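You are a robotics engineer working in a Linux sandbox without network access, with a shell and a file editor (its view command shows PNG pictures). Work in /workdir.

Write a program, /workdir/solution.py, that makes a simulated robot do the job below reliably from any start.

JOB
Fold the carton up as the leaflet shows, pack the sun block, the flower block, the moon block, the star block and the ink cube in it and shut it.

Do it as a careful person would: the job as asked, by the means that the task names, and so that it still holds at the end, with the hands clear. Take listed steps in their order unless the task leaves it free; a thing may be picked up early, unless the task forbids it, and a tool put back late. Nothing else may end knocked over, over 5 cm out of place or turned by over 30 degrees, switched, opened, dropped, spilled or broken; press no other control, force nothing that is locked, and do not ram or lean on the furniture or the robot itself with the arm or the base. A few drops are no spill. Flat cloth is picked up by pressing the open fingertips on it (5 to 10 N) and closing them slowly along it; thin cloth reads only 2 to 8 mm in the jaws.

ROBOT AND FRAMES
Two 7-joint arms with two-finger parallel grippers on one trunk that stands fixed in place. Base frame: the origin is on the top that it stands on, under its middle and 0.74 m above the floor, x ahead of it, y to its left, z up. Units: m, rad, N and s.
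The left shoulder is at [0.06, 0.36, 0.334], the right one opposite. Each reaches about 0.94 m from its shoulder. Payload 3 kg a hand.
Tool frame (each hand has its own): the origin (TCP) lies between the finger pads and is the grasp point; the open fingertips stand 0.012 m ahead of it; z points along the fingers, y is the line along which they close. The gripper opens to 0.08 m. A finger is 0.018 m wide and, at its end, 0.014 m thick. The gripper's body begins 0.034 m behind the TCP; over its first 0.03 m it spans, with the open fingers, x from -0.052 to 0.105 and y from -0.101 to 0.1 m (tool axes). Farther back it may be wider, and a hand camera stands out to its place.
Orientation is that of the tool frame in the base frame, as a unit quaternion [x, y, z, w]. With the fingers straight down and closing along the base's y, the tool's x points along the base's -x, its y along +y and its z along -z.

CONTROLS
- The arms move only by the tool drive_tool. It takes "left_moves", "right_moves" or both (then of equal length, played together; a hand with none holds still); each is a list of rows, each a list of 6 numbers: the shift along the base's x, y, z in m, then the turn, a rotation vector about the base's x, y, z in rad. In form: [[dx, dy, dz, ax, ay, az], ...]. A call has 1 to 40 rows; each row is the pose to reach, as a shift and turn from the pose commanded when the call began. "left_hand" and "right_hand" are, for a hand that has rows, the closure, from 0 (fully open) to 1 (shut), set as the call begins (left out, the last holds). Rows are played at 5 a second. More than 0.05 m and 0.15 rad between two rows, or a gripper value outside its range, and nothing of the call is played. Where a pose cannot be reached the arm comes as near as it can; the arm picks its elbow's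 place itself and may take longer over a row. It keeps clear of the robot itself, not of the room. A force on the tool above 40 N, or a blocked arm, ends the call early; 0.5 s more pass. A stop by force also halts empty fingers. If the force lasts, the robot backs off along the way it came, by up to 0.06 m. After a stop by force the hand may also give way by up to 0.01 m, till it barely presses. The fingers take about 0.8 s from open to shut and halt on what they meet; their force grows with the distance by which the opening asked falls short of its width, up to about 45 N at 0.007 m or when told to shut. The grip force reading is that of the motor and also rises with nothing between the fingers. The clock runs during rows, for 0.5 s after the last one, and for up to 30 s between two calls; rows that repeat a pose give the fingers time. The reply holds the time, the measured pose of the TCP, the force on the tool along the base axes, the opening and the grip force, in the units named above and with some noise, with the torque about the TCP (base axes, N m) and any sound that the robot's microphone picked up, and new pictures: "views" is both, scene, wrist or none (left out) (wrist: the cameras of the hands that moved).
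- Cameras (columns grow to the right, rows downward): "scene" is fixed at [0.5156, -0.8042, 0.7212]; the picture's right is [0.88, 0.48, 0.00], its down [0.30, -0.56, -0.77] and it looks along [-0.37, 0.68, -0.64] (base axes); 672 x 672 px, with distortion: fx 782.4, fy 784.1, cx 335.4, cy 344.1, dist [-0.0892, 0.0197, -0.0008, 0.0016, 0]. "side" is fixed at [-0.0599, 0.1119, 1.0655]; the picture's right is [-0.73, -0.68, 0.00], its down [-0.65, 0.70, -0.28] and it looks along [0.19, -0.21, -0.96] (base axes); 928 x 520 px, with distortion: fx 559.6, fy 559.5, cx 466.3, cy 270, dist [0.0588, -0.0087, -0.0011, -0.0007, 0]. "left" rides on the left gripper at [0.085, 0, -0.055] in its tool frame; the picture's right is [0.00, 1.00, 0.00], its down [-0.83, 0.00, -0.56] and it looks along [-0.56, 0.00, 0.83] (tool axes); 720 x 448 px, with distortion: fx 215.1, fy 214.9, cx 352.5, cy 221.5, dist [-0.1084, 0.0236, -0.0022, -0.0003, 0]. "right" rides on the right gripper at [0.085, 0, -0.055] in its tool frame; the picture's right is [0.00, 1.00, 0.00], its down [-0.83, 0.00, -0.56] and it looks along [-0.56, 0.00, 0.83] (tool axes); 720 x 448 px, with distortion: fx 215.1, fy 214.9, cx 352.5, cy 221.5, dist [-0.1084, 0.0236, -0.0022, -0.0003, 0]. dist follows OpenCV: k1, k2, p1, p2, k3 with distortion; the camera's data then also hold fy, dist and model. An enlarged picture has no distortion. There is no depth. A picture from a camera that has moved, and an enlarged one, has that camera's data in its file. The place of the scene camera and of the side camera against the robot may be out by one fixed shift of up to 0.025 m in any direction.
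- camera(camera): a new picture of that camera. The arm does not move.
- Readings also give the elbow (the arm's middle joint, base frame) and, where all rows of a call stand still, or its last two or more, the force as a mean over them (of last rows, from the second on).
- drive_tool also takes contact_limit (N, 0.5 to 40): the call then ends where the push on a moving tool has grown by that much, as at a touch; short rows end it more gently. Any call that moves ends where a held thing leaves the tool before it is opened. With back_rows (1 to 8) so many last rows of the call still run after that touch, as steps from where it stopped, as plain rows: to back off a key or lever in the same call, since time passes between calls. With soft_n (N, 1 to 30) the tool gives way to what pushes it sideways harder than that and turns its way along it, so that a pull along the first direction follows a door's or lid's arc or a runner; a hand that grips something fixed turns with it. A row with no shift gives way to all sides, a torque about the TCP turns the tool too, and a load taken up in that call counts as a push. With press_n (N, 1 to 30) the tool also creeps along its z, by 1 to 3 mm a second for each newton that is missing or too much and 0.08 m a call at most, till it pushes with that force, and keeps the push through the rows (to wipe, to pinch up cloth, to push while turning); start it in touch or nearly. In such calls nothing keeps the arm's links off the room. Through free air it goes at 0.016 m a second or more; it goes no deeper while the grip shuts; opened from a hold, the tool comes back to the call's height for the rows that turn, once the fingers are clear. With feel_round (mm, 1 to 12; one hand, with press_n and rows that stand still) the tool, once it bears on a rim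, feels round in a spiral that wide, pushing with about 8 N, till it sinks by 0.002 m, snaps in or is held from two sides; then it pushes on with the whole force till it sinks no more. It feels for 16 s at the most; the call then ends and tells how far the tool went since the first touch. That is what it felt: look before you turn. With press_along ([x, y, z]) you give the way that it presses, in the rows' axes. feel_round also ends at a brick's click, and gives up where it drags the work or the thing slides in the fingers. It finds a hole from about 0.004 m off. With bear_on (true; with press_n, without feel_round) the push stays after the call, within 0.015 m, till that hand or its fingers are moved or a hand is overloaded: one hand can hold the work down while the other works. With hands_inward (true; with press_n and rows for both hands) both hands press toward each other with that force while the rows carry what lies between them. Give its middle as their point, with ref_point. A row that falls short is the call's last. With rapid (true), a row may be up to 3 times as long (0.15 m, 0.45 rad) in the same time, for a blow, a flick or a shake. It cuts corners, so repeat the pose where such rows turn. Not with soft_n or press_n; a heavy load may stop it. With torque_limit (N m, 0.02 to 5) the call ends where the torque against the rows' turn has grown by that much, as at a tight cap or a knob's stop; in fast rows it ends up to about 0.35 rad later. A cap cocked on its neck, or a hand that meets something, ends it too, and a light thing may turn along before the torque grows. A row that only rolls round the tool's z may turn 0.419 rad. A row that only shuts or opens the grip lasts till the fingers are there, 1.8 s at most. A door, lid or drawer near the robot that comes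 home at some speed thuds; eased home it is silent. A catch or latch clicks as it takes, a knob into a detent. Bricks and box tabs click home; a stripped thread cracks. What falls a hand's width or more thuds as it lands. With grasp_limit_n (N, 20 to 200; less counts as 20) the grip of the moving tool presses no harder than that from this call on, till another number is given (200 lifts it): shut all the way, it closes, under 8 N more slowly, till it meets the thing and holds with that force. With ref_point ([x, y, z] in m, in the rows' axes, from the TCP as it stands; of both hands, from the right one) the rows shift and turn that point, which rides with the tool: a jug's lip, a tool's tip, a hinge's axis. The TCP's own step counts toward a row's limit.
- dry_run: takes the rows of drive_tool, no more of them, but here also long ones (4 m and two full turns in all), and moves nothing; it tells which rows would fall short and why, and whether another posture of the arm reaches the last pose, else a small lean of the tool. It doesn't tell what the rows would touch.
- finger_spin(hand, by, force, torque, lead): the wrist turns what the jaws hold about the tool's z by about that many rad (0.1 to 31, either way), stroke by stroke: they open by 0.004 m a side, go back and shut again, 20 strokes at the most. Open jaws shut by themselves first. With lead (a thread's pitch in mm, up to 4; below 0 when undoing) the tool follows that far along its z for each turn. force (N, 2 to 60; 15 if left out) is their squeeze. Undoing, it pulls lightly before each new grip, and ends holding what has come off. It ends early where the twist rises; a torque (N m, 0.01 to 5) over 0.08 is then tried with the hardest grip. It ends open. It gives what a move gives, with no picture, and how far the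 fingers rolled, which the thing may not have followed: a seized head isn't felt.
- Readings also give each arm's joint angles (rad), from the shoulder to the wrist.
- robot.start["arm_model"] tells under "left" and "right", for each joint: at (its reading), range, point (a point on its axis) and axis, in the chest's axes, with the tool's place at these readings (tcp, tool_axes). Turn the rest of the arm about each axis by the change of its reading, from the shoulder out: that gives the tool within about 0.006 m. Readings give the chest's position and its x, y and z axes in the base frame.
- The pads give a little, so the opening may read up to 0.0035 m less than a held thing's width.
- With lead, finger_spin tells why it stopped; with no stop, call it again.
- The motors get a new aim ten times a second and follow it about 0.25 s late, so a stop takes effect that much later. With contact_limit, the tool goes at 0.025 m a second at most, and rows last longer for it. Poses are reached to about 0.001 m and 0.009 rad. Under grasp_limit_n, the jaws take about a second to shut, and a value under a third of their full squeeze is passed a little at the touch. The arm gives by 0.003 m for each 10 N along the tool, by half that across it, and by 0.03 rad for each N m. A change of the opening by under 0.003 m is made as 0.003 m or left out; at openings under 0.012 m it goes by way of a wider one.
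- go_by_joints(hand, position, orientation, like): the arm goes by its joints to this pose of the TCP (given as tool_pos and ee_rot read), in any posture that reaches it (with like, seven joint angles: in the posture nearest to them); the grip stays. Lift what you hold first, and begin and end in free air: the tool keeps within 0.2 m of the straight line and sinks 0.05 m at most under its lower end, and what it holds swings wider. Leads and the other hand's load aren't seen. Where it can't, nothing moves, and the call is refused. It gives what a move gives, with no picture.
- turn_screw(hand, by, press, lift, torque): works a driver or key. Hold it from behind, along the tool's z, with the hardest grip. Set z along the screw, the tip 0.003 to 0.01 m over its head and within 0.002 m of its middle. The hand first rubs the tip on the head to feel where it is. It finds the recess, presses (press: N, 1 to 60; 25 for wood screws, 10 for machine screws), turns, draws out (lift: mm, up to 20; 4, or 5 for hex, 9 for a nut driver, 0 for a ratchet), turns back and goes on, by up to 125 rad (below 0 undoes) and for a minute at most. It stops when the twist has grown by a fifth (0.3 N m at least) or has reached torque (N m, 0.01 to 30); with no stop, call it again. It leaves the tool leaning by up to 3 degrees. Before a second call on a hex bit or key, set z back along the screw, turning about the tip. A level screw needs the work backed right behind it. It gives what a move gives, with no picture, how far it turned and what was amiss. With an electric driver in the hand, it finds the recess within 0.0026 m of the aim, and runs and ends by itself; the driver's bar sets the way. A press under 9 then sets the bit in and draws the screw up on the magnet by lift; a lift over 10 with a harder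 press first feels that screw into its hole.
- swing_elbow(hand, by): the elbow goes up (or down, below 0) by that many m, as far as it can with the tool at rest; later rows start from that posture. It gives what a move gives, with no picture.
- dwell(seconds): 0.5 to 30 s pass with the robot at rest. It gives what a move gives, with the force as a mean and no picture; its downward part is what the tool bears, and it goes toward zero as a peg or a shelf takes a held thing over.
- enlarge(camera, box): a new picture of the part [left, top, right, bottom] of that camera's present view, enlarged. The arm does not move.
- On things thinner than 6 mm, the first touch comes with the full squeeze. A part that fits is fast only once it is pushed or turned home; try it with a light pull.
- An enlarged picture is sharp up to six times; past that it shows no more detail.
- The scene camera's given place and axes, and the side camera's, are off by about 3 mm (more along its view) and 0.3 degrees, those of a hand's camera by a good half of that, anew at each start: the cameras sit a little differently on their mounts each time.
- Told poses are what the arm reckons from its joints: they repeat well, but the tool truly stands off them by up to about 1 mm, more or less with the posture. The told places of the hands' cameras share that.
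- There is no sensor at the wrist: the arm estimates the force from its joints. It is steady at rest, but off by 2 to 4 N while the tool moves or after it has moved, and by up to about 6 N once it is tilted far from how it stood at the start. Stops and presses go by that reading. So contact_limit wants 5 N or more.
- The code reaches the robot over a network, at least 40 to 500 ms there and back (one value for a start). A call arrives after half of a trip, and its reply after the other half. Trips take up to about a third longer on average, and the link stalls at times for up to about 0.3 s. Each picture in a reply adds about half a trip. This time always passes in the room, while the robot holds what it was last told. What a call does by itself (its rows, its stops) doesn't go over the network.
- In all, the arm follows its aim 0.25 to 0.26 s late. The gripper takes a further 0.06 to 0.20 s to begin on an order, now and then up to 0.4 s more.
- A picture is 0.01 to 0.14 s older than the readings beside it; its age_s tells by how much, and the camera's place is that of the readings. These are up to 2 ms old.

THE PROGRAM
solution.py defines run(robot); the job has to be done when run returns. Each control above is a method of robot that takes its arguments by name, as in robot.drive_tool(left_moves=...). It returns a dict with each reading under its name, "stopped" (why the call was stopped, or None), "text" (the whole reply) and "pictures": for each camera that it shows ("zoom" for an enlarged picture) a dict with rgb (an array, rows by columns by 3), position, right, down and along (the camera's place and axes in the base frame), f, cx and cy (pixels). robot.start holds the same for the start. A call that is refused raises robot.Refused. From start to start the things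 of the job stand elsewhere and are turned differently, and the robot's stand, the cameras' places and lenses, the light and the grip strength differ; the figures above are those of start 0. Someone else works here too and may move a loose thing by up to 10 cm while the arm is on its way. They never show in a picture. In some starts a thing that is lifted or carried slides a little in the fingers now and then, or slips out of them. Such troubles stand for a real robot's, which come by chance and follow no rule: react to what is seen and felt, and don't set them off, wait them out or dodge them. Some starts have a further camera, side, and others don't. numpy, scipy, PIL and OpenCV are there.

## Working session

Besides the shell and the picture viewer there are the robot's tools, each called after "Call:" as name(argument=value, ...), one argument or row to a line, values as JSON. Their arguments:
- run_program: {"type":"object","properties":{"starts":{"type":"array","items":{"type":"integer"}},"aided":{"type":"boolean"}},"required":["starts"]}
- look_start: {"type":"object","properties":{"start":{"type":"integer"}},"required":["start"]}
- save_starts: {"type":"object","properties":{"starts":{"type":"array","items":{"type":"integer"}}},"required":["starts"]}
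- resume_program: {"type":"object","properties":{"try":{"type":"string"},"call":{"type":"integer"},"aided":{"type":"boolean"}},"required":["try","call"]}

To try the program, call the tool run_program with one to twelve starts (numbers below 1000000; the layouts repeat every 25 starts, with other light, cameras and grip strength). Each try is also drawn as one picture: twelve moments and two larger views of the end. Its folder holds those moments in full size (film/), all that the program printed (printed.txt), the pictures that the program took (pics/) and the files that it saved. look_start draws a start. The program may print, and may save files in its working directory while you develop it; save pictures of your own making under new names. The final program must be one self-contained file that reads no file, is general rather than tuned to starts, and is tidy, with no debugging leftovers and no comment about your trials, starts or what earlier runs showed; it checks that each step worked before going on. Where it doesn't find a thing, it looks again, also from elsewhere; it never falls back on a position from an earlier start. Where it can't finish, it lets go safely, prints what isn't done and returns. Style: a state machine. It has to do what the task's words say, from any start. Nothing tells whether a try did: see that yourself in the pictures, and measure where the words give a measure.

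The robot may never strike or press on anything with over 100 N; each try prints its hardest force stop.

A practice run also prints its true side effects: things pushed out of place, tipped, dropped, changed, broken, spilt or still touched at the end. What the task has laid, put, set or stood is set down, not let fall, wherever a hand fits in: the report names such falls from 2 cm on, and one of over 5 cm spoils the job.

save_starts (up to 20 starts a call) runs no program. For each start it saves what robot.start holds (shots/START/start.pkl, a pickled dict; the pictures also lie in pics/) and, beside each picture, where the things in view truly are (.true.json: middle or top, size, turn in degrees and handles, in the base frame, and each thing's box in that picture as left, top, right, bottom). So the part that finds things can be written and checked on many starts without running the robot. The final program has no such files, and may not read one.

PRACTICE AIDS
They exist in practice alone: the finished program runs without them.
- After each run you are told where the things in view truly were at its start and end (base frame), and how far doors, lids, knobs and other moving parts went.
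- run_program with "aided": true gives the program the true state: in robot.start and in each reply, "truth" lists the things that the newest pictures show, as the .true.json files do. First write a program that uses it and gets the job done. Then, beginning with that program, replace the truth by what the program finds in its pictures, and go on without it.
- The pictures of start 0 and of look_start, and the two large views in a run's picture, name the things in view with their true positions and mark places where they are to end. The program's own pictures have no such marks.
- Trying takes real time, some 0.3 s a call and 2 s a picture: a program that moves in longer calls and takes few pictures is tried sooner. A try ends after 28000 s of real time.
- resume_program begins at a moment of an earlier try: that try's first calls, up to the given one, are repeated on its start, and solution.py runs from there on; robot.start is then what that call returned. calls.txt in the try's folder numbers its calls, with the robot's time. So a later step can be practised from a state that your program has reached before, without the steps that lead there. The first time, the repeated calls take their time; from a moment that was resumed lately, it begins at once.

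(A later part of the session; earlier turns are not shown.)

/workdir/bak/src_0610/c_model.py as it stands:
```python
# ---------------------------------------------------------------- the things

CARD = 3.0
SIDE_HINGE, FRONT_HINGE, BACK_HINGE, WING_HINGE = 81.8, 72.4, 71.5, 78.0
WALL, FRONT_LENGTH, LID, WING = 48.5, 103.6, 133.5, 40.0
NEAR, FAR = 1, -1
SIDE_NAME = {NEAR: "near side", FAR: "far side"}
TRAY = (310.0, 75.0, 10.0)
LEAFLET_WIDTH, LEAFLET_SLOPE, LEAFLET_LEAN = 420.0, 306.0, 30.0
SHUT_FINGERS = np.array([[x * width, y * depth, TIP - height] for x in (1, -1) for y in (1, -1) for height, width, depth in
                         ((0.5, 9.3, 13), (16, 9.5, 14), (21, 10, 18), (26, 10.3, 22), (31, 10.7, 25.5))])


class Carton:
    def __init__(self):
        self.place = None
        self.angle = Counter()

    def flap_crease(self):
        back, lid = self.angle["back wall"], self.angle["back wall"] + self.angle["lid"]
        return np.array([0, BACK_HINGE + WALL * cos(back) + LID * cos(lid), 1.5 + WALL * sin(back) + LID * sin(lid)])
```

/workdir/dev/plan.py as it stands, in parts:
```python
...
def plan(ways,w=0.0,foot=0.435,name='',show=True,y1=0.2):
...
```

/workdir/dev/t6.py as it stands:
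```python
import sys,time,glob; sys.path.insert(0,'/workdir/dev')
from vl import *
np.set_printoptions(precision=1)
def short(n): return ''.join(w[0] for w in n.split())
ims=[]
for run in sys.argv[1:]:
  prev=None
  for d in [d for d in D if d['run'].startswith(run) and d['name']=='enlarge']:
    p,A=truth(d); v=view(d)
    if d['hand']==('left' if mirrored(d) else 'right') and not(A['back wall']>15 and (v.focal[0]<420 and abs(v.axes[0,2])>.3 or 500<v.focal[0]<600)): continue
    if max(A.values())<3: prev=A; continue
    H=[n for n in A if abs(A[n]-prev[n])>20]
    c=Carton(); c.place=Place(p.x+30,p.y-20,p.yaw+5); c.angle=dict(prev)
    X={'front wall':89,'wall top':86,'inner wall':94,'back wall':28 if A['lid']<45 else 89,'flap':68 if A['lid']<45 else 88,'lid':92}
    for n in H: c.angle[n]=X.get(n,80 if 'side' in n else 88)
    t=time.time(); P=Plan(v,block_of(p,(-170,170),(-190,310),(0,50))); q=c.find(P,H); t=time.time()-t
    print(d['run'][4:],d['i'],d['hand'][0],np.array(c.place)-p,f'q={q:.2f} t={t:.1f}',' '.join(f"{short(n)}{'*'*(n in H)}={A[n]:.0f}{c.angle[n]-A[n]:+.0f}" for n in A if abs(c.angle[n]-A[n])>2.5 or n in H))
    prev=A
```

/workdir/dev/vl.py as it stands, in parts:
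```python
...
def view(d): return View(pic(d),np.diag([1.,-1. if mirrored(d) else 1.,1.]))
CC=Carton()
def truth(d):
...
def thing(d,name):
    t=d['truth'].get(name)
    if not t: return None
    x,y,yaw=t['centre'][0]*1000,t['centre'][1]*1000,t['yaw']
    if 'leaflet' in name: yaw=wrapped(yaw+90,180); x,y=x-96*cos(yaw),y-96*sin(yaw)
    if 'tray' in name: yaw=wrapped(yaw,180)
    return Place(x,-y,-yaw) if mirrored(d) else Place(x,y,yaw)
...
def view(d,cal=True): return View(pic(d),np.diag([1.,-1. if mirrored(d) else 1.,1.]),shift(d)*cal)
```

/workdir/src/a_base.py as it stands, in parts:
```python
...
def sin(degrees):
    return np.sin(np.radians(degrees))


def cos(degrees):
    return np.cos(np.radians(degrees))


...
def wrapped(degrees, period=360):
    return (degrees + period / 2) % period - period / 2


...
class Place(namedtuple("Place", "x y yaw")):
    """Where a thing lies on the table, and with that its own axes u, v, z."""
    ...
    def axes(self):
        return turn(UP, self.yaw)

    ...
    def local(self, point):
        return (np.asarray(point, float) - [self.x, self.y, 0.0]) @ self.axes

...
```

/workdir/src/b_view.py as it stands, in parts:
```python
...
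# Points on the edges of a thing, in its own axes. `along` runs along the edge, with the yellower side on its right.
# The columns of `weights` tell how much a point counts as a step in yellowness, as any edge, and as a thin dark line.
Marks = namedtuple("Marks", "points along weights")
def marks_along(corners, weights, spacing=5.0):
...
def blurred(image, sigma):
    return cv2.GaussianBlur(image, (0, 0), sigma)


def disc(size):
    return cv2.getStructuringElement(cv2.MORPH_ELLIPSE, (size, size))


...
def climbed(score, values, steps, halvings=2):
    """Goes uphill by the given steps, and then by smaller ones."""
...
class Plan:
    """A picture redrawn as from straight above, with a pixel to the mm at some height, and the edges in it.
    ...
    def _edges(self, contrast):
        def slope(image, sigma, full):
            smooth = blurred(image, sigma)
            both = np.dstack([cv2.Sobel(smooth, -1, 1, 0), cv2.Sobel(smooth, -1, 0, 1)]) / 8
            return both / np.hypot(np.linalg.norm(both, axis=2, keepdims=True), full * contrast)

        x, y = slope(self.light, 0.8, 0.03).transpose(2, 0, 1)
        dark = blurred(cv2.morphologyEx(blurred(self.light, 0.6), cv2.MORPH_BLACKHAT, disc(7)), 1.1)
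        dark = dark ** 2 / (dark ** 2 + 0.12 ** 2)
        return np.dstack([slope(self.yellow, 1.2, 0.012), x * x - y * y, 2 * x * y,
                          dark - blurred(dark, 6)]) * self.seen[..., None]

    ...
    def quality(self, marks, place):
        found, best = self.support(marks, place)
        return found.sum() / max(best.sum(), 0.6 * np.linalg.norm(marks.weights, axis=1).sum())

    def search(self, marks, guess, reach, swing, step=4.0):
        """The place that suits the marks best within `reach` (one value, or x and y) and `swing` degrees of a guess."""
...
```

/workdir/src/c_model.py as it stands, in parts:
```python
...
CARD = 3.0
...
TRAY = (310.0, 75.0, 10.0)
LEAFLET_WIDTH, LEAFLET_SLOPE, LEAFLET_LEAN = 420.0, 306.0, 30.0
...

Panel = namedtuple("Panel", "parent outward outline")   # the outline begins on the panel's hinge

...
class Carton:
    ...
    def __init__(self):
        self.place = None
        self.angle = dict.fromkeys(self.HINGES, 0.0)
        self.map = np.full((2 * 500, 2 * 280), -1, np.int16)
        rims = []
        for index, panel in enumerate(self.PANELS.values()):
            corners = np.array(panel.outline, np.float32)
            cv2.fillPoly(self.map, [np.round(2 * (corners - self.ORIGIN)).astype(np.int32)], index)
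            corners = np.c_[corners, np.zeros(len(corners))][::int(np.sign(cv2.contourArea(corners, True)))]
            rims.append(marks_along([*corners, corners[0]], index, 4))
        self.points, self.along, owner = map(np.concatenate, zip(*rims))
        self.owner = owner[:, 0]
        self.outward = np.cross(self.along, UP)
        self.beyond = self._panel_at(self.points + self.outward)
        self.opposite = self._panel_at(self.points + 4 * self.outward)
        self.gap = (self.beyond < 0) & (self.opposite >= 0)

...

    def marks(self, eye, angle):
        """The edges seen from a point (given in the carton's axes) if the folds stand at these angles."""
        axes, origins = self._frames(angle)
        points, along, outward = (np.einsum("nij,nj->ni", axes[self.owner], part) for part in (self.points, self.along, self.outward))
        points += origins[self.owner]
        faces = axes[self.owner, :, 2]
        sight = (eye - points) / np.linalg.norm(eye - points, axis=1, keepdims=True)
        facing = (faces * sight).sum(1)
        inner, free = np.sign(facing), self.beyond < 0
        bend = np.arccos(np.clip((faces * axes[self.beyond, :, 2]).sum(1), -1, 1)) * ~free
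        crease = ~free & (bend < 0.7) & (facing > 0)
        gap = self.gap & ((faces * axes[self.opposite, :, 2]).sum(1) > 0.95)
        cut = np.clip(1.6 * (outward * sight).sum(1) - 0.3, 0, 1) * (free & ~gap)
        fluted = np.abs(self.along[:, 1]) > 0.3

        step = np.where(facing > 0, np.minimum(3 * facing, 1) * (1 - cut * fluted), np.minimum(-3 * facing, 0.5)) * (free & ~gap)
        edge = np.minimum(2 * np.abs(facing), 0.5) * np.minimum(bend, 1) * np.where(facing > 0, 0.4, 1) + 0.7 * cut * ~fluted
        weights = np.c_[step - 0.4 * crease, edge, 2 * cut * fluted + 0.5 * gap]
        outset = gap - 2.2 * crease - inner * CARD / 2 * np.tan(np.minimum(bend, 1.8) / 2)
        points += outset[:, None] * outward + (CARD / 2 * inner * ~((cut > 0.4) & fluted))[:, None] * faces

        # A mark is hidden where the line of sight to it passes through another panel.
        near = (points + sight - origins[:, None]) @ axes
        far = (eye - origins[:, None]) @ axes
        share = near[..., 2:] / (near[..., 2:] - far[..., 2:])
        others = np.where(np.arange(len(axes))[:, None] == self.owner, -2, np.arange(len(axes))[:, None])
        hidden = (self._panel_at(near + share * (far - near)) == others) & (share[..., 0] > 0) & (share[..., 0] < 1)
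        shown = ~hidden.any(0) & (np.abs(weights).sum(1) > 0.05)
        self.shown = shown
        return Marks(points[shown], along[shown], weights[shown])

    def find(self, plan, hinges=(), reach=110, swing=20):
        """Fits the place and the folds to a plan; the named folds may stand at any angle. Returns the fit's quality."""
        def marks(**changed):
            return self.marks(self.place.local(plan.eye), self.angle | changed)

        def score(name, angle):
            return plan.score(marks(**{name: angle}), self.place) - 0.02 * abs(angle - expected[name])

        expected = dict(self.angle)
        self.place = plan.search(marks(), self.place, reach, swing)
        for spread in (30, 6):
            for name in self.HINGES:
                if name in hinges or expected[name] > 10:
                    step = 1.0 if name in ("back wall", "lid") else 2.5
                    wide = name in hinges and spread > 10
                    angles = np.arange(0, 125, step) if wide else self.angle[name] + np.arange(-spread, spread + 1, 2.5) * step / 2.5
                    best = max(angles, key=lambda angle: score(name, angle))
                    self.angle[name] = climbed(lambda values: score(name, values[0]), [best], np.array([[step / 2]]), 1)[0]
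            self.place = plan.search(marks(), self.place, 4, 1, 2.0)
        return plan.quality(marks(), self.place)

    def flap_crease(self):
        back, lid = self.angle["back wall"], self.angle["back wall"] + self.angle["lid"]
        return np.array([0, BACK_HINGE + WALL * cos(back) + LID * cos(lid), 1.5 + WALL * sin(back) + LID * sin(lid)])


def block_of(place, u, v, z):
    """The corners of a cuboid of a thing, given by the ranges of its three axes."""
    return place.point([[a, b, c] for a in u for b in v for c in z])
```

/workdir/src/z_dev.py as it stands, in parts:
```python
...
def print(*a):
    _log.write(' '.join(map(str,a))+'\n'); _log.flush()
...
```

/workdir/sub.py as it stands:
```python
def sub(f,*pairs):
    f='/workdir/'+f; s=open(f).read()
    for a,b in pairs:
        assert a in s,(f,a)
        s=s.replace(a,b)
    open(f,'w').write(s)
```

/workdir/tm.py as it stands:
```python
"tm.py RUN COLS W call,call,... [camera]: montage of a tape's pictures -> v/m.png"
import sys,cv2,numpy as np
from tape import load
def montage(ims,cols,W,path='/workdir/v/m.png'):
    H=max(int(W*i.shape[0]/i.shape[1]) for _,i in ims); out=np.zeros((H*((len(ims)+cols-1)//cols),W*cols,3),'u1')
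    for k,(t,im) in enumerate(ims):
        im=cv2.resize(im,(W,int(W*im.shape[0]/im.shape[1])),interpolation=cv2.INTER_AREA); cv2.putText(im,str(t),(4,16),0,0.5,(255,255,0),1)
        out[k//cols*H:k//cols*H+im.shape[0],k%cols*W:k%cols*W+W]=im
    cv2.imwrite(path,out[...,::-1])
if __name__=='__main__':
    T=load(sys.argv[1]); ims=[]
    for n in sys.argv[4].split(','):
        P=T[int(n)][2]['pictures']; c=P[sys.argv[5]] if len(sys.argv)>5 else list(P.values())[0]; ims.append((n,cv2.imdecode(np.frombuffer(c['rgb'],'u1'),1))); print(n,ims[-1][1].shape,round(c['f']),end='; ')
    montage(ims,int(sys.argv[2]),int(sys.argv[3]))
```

View /workdir/v/m.png

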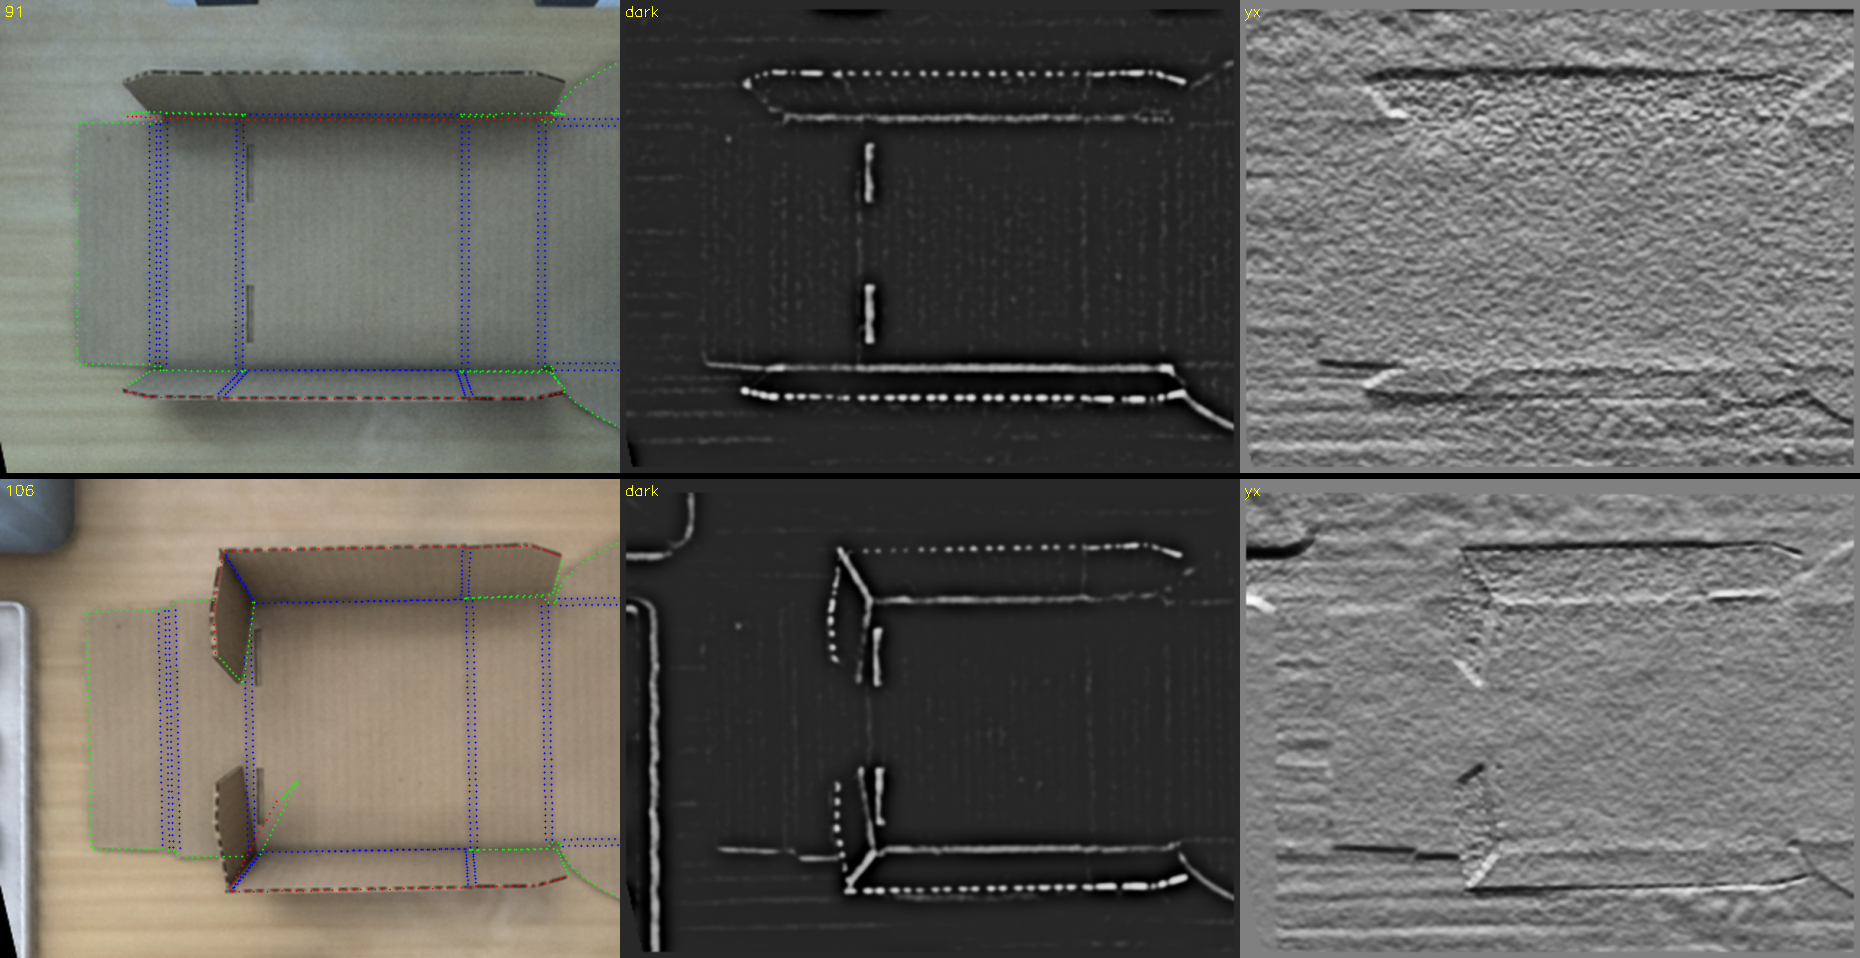

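```bash
cd /workdir; python3 - <<'E'
from sub import sub
sub('src/b_view.py',('''        dark = blurred(cv2.morphologyEx(blurred(self.light, 0.6), cv2.MORPH_BLACKHAT, disc(7)), 1.1)
        dark = dark ** 2 / (dark ** 2 + 0.12 ** 2)
        return np.dstack([slope(self.yellow, 1.2, 0.012), x * x - y * y, 2 * x * y,
                          dark - blurred(dark, 6)]) * self.seen[..., None]''','''        dx, dy = (cv2.Sobel(self.light, -1, *order) / 8 for order in ((1, 0), (0, 1)))
        xx, xy, yy = (blurred(product, 1.3) for product in (dx * dx, dx * dy, dy * dy))
        weaker, stronger = ((xx + yy + sign * np.hypot(xx - yy, 2 * xy)) / 2 for sign in (-1, 1))
        flutes = np.sqrt(np.maximum(weaker - 0.03 * stronger, 0))
        flutes = flutes / (flutes + 0.08)
        return np.dstack([slope(self.yellow, 1.2, 0.012), x * x - y * y, 2 * x * y,
                          3 * (flutes - blurred(flutes, 6))]) * self.seen[..., None]'''),("and as a thin dark line.","and as cut flutes."))
s=open('src/c_model.py').read()
i=s.index("        step = np.where"); j=s.index("        # A mark is hidden")
s=s[:i]+'''        level = np.clip(3 * faces[:, 2] - 1.5, 0, 1)
        flutes = cut * fluted
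        step = level * ((free & ~gap) - flutes - 0.3 * crease)
        edge = np.minimum(3 * np.abs(facing), 1) * np.where(free, (1 - level + gap) * (0.8 - 0.8 * flutes), 0.3 * np.minimum(bend, 1))
        weights = np.c_[step, np.maximum(edge, 0.7 * (cut - flutes)), 1.5 * flutes]
        outset = -2.2 * crease - inner * CARD / 2 * np.tan(np.minimum(bend, 1.8) / 2)
        points += outset[:, None] * outward + (CARD / 2 * inner * (flutes < 0.4))[:, None] * faces

'''+s[j:]
open('src/c_model.py','w').write(s)
E
sed -i "s/if abs(c.angle\[n\]-A\[n\])>2.5 or n in H/if abs(c.angle[n]-A[n])>3.5/" dev/t6.py
python3 dev/t6.py 076_start120 071_start104 071_start122 067 | cut -c6- | grep -v "^... [23][0-9][0-9] r .* t=...  *bw=3[0-9][-+][0-9]*$"
```

```text
120 114 l [-0.8  1.5  0.1] q=0.50 t=0.9 
120 125 l [-0.2  2.   0.2] q=0.49 t=0.7 
120 148 l [-3.5  1.8  0.6] q=0.46 t=1.1 ns=73+6 fs=74-6
120 159 l [-1.2  1.8  0.1] q=0.51 t=1.0 
120 182 l [ 2.5  2.  -0.3] q=0.49 t=1.3 fs=77+5
120 219 l [-1.   1.8  0.2] q=0.61 t=1.5 nfe=90+6 ffe=90+6
120 230 l [-1.   1.5  0.1] q=0.56 t=1.4 
120 262 l [0.5 1.2 0.4] q=0.65 t=1.8 wt=86+5
120 273 l [-0.5  1.  -0.1] q=0.68 t=1.6 wt=86+6
120 287 r [ 0.2 -0.8  0. ] q=0.64 t=1.9 wt=86+5
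120 298 r [-0.2 -0.2  0.5] q=0.69 t=1.9 wt=86+4
120 339 r [ 0.2 -3.  -0.2] q=0.69 t=2.1 bw=31+9 ffe=90+10
120 352 r [ 0.2 -3.  -0.1] q=0.67 t=2.0 iw=93+4 bw=31+9
120 390 l [ 0.   1.  -0.4] q=0.78 t=2.3 wt=86-4 f*=88-32 nw=88-24 fbe=89-5 fw=94-39
120 400 l [-0.5  1.5 -0.1] q=0.80 t=1.7 wt=86-5 f=88-29 nw=88-28 fw=94-38
104 91 l [ 0.  -0.5  0.1] q=0.46 t=0.8 
104 102 l [0.  0.  0.2] q=0.47 t=0.6 
104 125 l [ 2.2 -0.2 -0.6] q=0.47 t=1.1 
104 136 l [-0.5  0.   0.1] q=0.48 t=1.0 
104 159 l [ 0.2 -0.5  0.1] q=0.50 t=1.3 
104 200 l [-1.5 -0.5  0.2] q=0.57 t=1.6 nfe=90+5 ffe=90+6
104 211 l [ 1.5 -1.  -0.2] q=0.52 t=1.4 
104 243 l [ 1.2 -0.8 -0.4] q=0.61 t=1.7 
104 254 l [ 0.2 -0.5  0.2] q=0.62 t=1.5 wt=85+6
104 268 r [ 0.5 -1.  -0.2] q=0.64 t=2.0 wt=85+4
104 279 r [ 1.  -0.8  0.3] q=0.69 t=1.9 wt=85+4
104 281 r [ 0.2 -2.8 -0.1] q=0.68 t=2.0 iw=94+4 bw=28+12
104 294 r [ 0. -2.  0.] q=0.69 t=2.1 bw=28+12
104 307 r [ 0.5 -2.8 -0.1] q=0.67 t=2.1 iw=94+4 bw=28+12
104 320 r [ 0.2 -2.2  0. ] q=0.67 t=1.8 iw=94+4 bw=28+16
104 333 r [ 0.  -2.8 -0.1] q=0.68 t=1.8 iw=94+4 bw=28+12
104 346 r [ 0.  -2.2 -0.1] q=0.67 t=1.9 iw=94+4 bw=28+17
104 371 l [0.2 0.5 0.1] q=0.77 t=2.1 wt=85-7 l*=91-5 f=89-21 nw=88-15 ffe=90+20 fbe=90-5 fw=94+26
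104 381 l [ 0.8 -0.2 -0.1] q=0.77 t=1.6 wt=85-6 iw=94-4 f=89-31 nw=88-28 ffe=90-7 fw=94-35
122 72 l [-1.  -2.   0.2] q=0.48 t=0.8 
122 83 l [-0.2 -1.2  0. ] q=0.47 t=0.7 
122 106 l [ 2.5 -1.2 -0.5] q=0.45 t=1.0 ns=72-4
122 117 l [-0.8 -0.8  0.3] q=0.48 t=1.0 
122 140 l [ 3.5 -1.2 -0.3] q=0.45 t=1.3 ns=80-4 fs=77+5 ffe=88-4
122 178 l [-0.8 -1.8  0.6] q=0.57 t=1.5 nfe=90+5 ffe=90+6
122 189 l [-0.5 -1.8  0.1] q=0.52 t=1.4 wt=87+5
122 221 l [ 0.2 -1.2 -0. ] q=0.60 t=1.7 
122 232 l [ 1.2 -2.2 -0. ] q=0.60 t=1.7 wt=87+6 ffe=90+6
122 246 r [ 1.2  0.5 -0.2] q=0.55 t=2.0 wt=87+4
122 257 r [1.8 0.8 0.3] q=0.60 t=2.0 wt=87+5
122 259 r [-1.   0.5 -0.2] q=0.62 t=2.1 iw=92+4 bw=32+13 fw=94+18
122 272 r [-1.   0.8 -0.5] q=0.63 t=2.0 bw=32+15 ffe=90+8 fw=94+21
122 285 r [-1.   0.2 -0.5] q=0.64 t=2.1 bw=32+11 ffe=90+6
122 298 r [-0.8  0.8 -0.4] q=0.60 t=1.8 bw=32+13 nfe=90+6 ffe=90+8 fw=94+18
122 311 r [-1.   0.2 -0.5] q=0.63 t=1.9 bw=32+13 nw=87+6 ffe=90+6 fw=94+20
122 324 r [-1.   0.8 -0.5] q=0.61 t=1.9 bw=31+14 nfe=90+6 ffe=90+6 fw=94+6
122 349 l [ 0.5 -0.2  0.3] q=0.80 t=2.2 wt=87-7 f*=89-33 nw=87-16 fbe=90-5 fw=94-33
122 359 l [ 0.2 -1.   0. ] q=0.78 t=1.7 wt=87-8 iw=92+15 nfe=90-4 nw=87-35 ffe=90-4 fbe=90-7 fw=94-32
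7 80 l [-2.   1.8  0.4] q=0.43 t=0.8 
7 91 l [-1.2  2.   0.4] q=0.43 t=0.7 
7 114 l [ 1.2  1.  -0.7] q=0.41 t=1.1 ns=70-4 fs=74+5 ffe*=86-4
7 125 l [-1.2  1.5  0.4] q=0.44 t=0.9 
7 148 l [-1.2  1.5  0.5] q=0.45 t=1.3 
7 191 l [-2.5  0.5  0.4] q=0.55 t=1.7 nfe=90+5 ffe=90+6
7 202 l [-0.5  1.5 -0. ] q=0.49 t=1.5 
7 234 l [-0.8  1.5  0.6] q=0.56 t=1.9 
7 245 l [-0.5  1.8  0.1] q=0.56 t=1.7 
7 259 r [ 0.8 -0.5  0.3] q=0.65 t=2.0 wt=84+5
7 270 r [0.  0.  0.5] q=0.69 t=2.0 wt=84+5
7 272 r [0.  1.5 0. ] q=0.70 t=2.0 iw=95+4 bw=32+8
7 285 r [-0.5  1.5  0.1] q=0.69 t=1.9 iw=95+4 bw=32+8
7 298 r [-0.2  1.5  0.2] q=0.69 t=2.0 iw=95+4 bw=32+8
7 311 r [0. 1. 0.] q=0.68 t=2.1 bw=32+8 ffe=90+6
7 324 r [-0.5  1.5  0.1] q=0.69 t=2.2 iw=95+4 bw=32+8
7 337 r [0.  1.2 0.1] q=0.67 t=2.1 iw=95+4 bw=32+8
7 362 l [-0.5  1.8  0.2] q=0.74 t=2.2 wt=84-6 f=87-28 nbe=90+11 nw=88-17 fbe=89-4 fw=95+25
7 372 l [-1.5  1.   0.3] q=0.72 t=1.6 wt=84-8 f=87-33 nw=88-29 fw=95-31
```

```bash
cd /workdir; python3 - <<'E'
from sub import sub
s=open('src/c_model.py').read()
i=s.index("    def find(self"); j=s.index("    def flap_crease")
s=s[:i]+'''    def find(self, plan, hinges=(), reach=110, swing=20):
        """Fits the place and the named folds to a plan, and returns the quality of the fit.

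        The fine place rests on the firm panels alone, since the others spring back by unknown angles.
        """
        def marks(only=None, **changed):
            return self.marks(self.place.local(plan.eye), self.angle | changed, only)

        def score(name, angle):
            return plan.score(marks(**{name: angle}), self.place) - 0.02 * abs(angle - expected[name])

        expected, firm = dict(self.angle), ["base"]
        for name in self.HINGES:
            if name in RIM and self.latched or self.PANELS[name].parent in firm and abs(expected[name]) < 5 and name not in hinges:
                firm.append(name)
        self.place = plan.search(marks(), self.place, reach, swing)
        self.place = plan.search(marks(firm), self.place, 6, 2, 2.0)
        for name in sorted(hinges, key=self.HINGES.index):
            step = 1.0 if name in ("back wall", "lid") else 2.5
            best = max(np.arange(0, 125, step), key=lambda angle: score(name, angle))
            self.angle[name] = climbed(lambda values: score(name, values[0]), [best], np.array([[step / 2]]), 1)[0]
        return plan.quality(marks(), self.place)

'''+s[j:]
s=s.replace('''    def marks(self, eye, angle):
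        """The edges seen from a point (given in the carton's axes) if the folds stand at these angles."""''','''    def marks(self, eye, angle, only=None):
        """The edges (of some panels only) seen from a point in the carton's axes, if the folds stand at these angles."""''')
s=s.replace('''        self.shown = shown
''','''        shown &= np.array([only is None or name in only for name in self.PANELS])[self.owner]
''')
s=s.replace('''        self.angle = dict.fromkeys(self.HINGES, 0.0)
''','''        self.angle = dict.fromkeys(self.HINGES, 0.0)
        self.latched = False
''')
s=s.replace('''Panel = namedtuple''','''RIM = {"front wall": 89, "wall top": 86, "inner wall": 94, "near side": 89, "far side": 89,
       "near front ear": 90, "far front ear": 90}    # the folds that are fast once the tabs have clicked

Panel = namedtuple''')
s+='''def outline(length, width, height, weights, spacing=5.0):
    return marks_along([(u * length / 2, v * width / 2, height) for u, v in ((1, 1), (-1, 1), (-1, -1), (1, -1), (1, 1))], weights, spacing)


TRAY_MARKS = outline(*TRAY, (1, 0, 0))
LEAFLET_MARKS = marks_along([(up * sin(LEAFLET_LEAN), side * LEAFLET_WIDTH / 2, up * cos(LEAFLET_LEAN))
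                             for up, side in ((200, 1), (0, 1), (0, -1), (200, -1))], (1, 0.3, 0))


'''
open('src/c_model.py','w').write(s)
sub('dev/t6.py',("    X={","    c.latched=prev['inner wall']>80\n    if c.latched: c.angle.update(RIM)\n    else: H+=[n for n in ('near side','far side') if n not in H]\n    X={"),("    t=time.time(); P=","    for n in A:\n        if 'side' in n and not c.latched: c.angle[n]=80\n    t=time.time(); P="))
E
python3 dev/t6.py 076_start120 071_start104 071_start122 067 | cut -c6- | awk '{printf "%-70s%s", $0, (NR%2?"| ":"\n")}'
cat > dev/t8.py <<'E'
import sys,time,glob; sys.path.insert(0,'/workdir/dev')
from vl import *
np.set_printoptions(precision=1)
seen=set()
for d in D:
    key=(d['run'].split('_')[1],d['i'])
    if key in seen or not d['run'][:3] in('067','071','076','078','079'): continue
    seen.add(key); v=view(d); t=time.time()
    if d['name']=='camera' and d['i']<6:
        p,A=truth(d); P=Plan(v,block_of(Place(200,0,0),(-260,260),(-520,520),(0,)))
        M=CC.marks(np.array([0,0,500.]),A); q=P.search(M,Place(190,0,0),(150,280),180,7.); e=np.array(q)-p; e[2]=wrapped(e[2])
        P=Plan(v,block_of(Place(200,0,0),(-260,260),(-520,520),(0,)),contrast=4); tr=P.search(TRAY_MARKS,Place(190,0,0),(150,280),40,7.)
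        print(*key,'survey',e,f'{Plan(v,block_of(Place(200,0,0),(-260,260),(-520,520),(0,))).quality(M,q):.2f}',np.array(tr)-thing(d,'order tray'),f'{P.quality(TRAY_MARKS,tr):.2f} t={time.time()-t:.1f}')
    elif d['name']=='camera':
        p=thing(d,'box folding leaflet'); P=Plan(v,block_of(Place(440,-130,0),(-220,300),(-480,480),(0,)),contrast=4)
        q=P.search(LEAFLET_MARKS,Place(380,-130,0),(130,200),25,6.)
        print(*key,'leaflet',np.array(p),np.array(q)-p,f'{P.quality(LEAFLET_MARKS,q):.2f} t={time.time()-t:.1f}')
    elif abs(v.focal[0]-328)<3 and abs(v.axes[0,0])>.99:
        p=thing(d,'order tray'); P=Plan(v,block_of(Place(180,160,0),(-260,260),(-160,160),(0,)),contrast=4)
        q=P.search(TRAY_MARKS,Place(180,160,0),110,25)
        print(*key,'tray',np.array(q)-p,f'{P.quality(TRAY_MARKS,q):.2f} t={time.time()-t:.1f}')
E
echo; python3 dev/t8.py > /tmp/o; grep survey /tmp/o; grep leaflet /tmp/o| awk '{printf "%-80s%s", $0, (NR%2?"| ":"\n")}'; echo; grep tray /tmp/o | awk '{printf "%-50s%s", $0, (NR%3?"| ":"\n")}'
```

```text
120 114 l [-0.8  1.5  0.2] q=0.50 t=0.7                               | 120 125 l [-1.   1.8  0.4] q=0.49 t=0.7                               
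120 148 l [-0.2  1.8 -0.1] q=0.50 t=1.0                               | 120 159 l [-1.2  2.   0.2] q=0.51 t=0.7                               
120 182 l [-1.2  2.   0.5] q=0.52 t=0.9                               | 120 219 l [-1.5  2.2  0.4] q=0.62 t=1.0                               
120 230 l [-1.   1.   0.1] q=0.56 t=0.3                               | 120 262 l [0.  1.2 0.6] q=0.67 t=0.6                                  
120 273 l [-0.2  1.  -0.2] q=0.64 t=0.3                               | 120 287 r [-0.2 -0.8  0.4] q=0.59 t=0.7                               
120 298 r [-0.2 -1.   0.6] q=0.67 t=0.5                               | 120 300 r [ 0.8 -3.5 -0.1] q=0.65 t=0.4                               
120 313 r [ 0.8 -3.  -0.2] q=0.64 t=0.4                               | 120 326 r [ 0.8 -3.2 -0. ] q=0.63 t=0.4                               
120 339 r [ 0.5 -3.2  0. ] q=0.65 t=0.4                               | 120 352 r [ 0.5 -3.5 -0.1] q=0.66 t=0.4                               
120 365 r [ 0.  -2.8 -0. ] q=0.65 t=0.4                               | 120 390 l [-0.2  0.5 -0.6] q=0.75 t=1.0 f*=88-33 fbe=89-5             
120 400 l [-0.2  0.  -0. ] q=0.70 t=0.3                               | 104 91 l [-0.2 -0.2  0.2] q=0.46 t=0.7                                
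104 102 l [0.  0.  0.3] q=0.47 t=0.7                                  | 104 125 l [ 0.2 -0.8 -0.3] q=0.48 t=1.0                               
104 136 l [-0.2  0.   0. ] q=0.47 t=0.8                               | 104 159 l [ 0.2 -1.   0.1] q=0.49 t=0.9                               
104 200 l [ 0.5 -0.5 -0.2] q=0.60 t=1.0                               | 104 211 l [ 1.5 -1.2 -0.2] q=0.52 t=0.4                               
104 243 l [ 1.  -0.8 -0.5] q=0.61 t=0.6                               | 104 254 l [ 0.2 -0.5  0.2] q=0.60 t=0.3                               
104 268 r [ 0.2 -1.8 -0.1] q=0.60 t=0.7                               | 104 279 r [ 0.8 -1.5  0.4] q=0.66 t=0.5                               
104 281 r [ 0.5 -3.2 -0.1] q=0.66 t=0.4                               | 104 294 r [ 0.  -2.5  0.1] q=0.67 t=0.4                               
104 307 r [ 0.5 -2.8  0.1] q=0.66 t=0.4                               | 104 320 r [ 0.2 -2.8  0. ] q=0.67 t=0.4                               
104 333 r [ 0.  -2.8  0. ] q=0.66 t=0.4                               | 104 346 r [ 0.  -2.5  0. ] q=0.67 t=0.4                               
104 371 l [0.  0.8 0. ] q=0.72 t=0.9 l*=91-4 f=89-20 fbe=90-6         | 104 381 l [ 0.8 -0.8  0. ] q=0.70 t=0.3                               
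122 72 l [-1.  -1.8  0.3] q=0.48 t=0.7                                | 122 83 l [-0.5 -1.2  0.1] q=0.47 t=0.7                                
122 106 l [ 0.  -1.5  0. ] q=0.46 t=1.0                               | 122 117 l [-0.8 -1.   0.3] q=0.47 t=0.7                               
122 140 l [ 0.  -1.5  0.5] q=0.49 t=1.0                               | 122 178 l [-0.8 -1.5  0.6] q=0.61 t=1.1                               
122 189 l [-0.5 -2.2  0.1] q=0.51 t=0.4                               | 122 221 l [ 0.  -1.5 -0. ] q=0.60 t=0.6                               
122 232 l [ 0.8 -2.2  0.1] q=0.59 t=0.3                               | 122 246 r [ 1.  -0.2 -0.1] q=0.53 t=0.7                               
122 257 r [1.5 0.2 0.3] q=0.59 t=0.5                                  | 122 259 r [-0.8  0.2 -0.1] q=0.63 t=0.4                               
122 272 r [-0.8  0.8 -0.3] q=0.63 t=0.4                               | 122 285 r [-0.8  1.  -0.2] q=0.63 t=0.4                               
122 298 r [-0.5  0.8 -0.2] q=0.62 t=0.4                               | 122 311 r [-0.8  0.2 -0.2] q=0.63 t=0.4                               
122 324 r [-0.8  1.  -0.2] q=0.63 t=0.4                               | 122 349 l [ 0.2 -0.5  0.4] q=0.70 t=1.0 f*=89-34 fbe=90-5             
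122 359 l [ 0.5 -1.5  0.2] q=0.71 t=0.3                               | 7 80 l [-2.5  1.5  0.6] q=0.43 t=0.7                                  
7 91 l [ 1.   1.5 -0.2] q=0.41 t=0.7                                  | 7 114 l [-2.2  1.  -0.1] q=0.44 t=1.0                                 
7 125 l [-1.2  1.5  0.5] q=0.44 t=0.7                                 | 7 148 l [-2.2  1.   0.6] q=0.45 t=1.0                                 
7 191 l [-0.5  1.  -0. ] q=0.59 t=1.0                                 | 7 202 l [-0.8  0.8 -0.1] q=0.49 t=0.3                                 
7 234 l [-1.2  1.8  0.6] q=0.57 t=0.6                                 | 7 245 l [-1.   1.2  0.3] q=0.55 t=0.3                                 
7 259 r [ 0.5 -1.   0.3] q=0.61 t=0.7                                 | 7 270 r [-0.5 -0.5  0.7] q=0.68 t=0.5                                 
7 272 r [0.  1.5 0.2] q=0.70 t=0.4                                    | 7 285 r [-0.2  1.2  0.3] q=0.69 t=0.4                                 
7 298 r [-0.2  1.2  0.3] q=0.68 t=0.5                                 | 7 311 r [-0.2  1.2  0.2] q=0.69 t=0.4                                 
7 324 r [-0.5  1.2  0.3] q=0.69 t=0.4                                 | 7 337 r [0.5 0.8 0.3] q=0.67 t=0.4                                    
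7 362 l [-1.2  0.5 -0.2] q=0.62 t=0.9 f=87-19 fbe=89-5                | 7 372 l [-1.2  0.2  0.9] q=0.61 t=0.3                                 

start7 4 survey [-2.8  1.6  0.1] 0.13 [-2.9  1.5  0. ] 0.41 t=1.4
start104 4 survey [ 0.5 -0.4 -0.1] 0.20 [-0.4 -0.6 -0.5] 0.43 t=1.3
start7 7 leaflet [ 305.  -254.3   -1. ] [-3.   2.1 -0.5] 0.60 t=0.3             | start7 16 leaflet [ 440.  -251.3   -1. ] [-3.   2.1 -0.1] 0.45 t=0.3            
start7 171 leaflet [ 440.  -251.3   -1. ] [-172.5  -37.7   15. ] 0.04 t=0.3     | start7 173 leaflet [ 440.  -251.3   -1. ] [-164.3  -22.7   22.8] 0.05 t=0.3     
start7 175 leaflet [ 440.  -251.3   -1. ] [-168.8  -16.7   20.8] 0.05 t=0.2     | start7 177 leaflet [ 440.  -251.3   -1. ] [-172.5  -28.7   17.3] 0.03 t=0.2     
start7 179 leaflet [ 440.  -251.3   -1. ] [-173.3   -5.4   21.1] 0.03 t=0.2     | start7 181 leaflet [ 440.  -251.3   -1. ] [-161.3  -22.7   24.2] 0.03 t=0.2     
start7 387 leaflet [ 440.  -251.3   -1. ] [-2.3  2.1 -0.1] 0.46 t=0.2           | start104 7 leaflet [ 327. -196.    0.] [-1.  -2.2  0. ] 0.53 t=0.2              
start104 17 leaflet [ 342.  -194.3   -1. ] [-1.  -1.7 -0.1] 0.54 t=0.2          | start104 27 leaflet [ 441.  -191.3   -1. ] [-1.  -3.9 -0. ] 0.44 t=0.2          
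start104 396 leaflet [ 441.  -191.3   -1. ] [-1.  -3.9 -0.1] 0.43 t=0.3         | start104 406 leaflet [ 333.  -197.7    1. ] [-1.8  0.9 -0.9] 0.53 t=0.2         

start7 19 tray [1.  1.5 0.1] 0.68 t=0.2           | start7 28 tray [0.5 1.  0.4] 0.55 t=0.2           | start7 274 tray [1.  0.5 0.3] 0.60 t=0.2          
start7 287 tray [1.5 0.5 0.3] 0.58 t=0.2          | start7 300 tray [1.  0.5 0.3] 0.60 t=0.2          | start7 313 tray [1.  1.  0.3] 0.60 t=0.2          
start7 326 tray [1.  1.  0.3] 0.62 t=0.2          | start7 375 tray [1.  1.  0.3] 0.55 t=0.2          | start7 384 tray [1.5 2.  0.1] 0.68 t=0.2          
start104 30 tray [ 1.  -1.5 -0.2] 0.67 t=0.2      | start104 39 tray [ 0.5 -2.   0.4] 0.56 t=0.2      | start104 283 tray [ 1.  -2.   0.4] 0.61 t=0.2     
start104 296 tray [ 0.5 -2.   0.4] 0.60 t=0.2     | start104 309 tray [ 1.  -2.   0.3] 0.61 t=0.2     | start104 322 tray [ 0.5 -2.   0.4] 0.59 t=0.2     
start104 335 tray [ 1.  -2.5  0.3] 0.61 t=0.2     | start104 384 tray [ 1.  -2.   0.4] 0.53 t=0.2     | start104 393 tray [ 1.  -2.   0.4] 0.68 t=0.2     Traceback (most recent call last):
  File "/workdir/dev/t8.py", line 13, in <module>
    print(*key,'survey',e,f'{Plan(v,block_of(Place(200,0,0),(-260,260),(-520,520),(0,))).quality(M,q):.2f}',np.array(tr)-thing(d,'order tray'),f'{P.quality(TRAY_MARKS,tr):.2f} t={time.time()-t:.1f}')
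                                                                                                            ~~~~~~~~~~~~^~~~~~~~~~~~~~~~~~~~~~
TypeError: unsupported operand type(s) for -: 'float' and 'NoneType'
```

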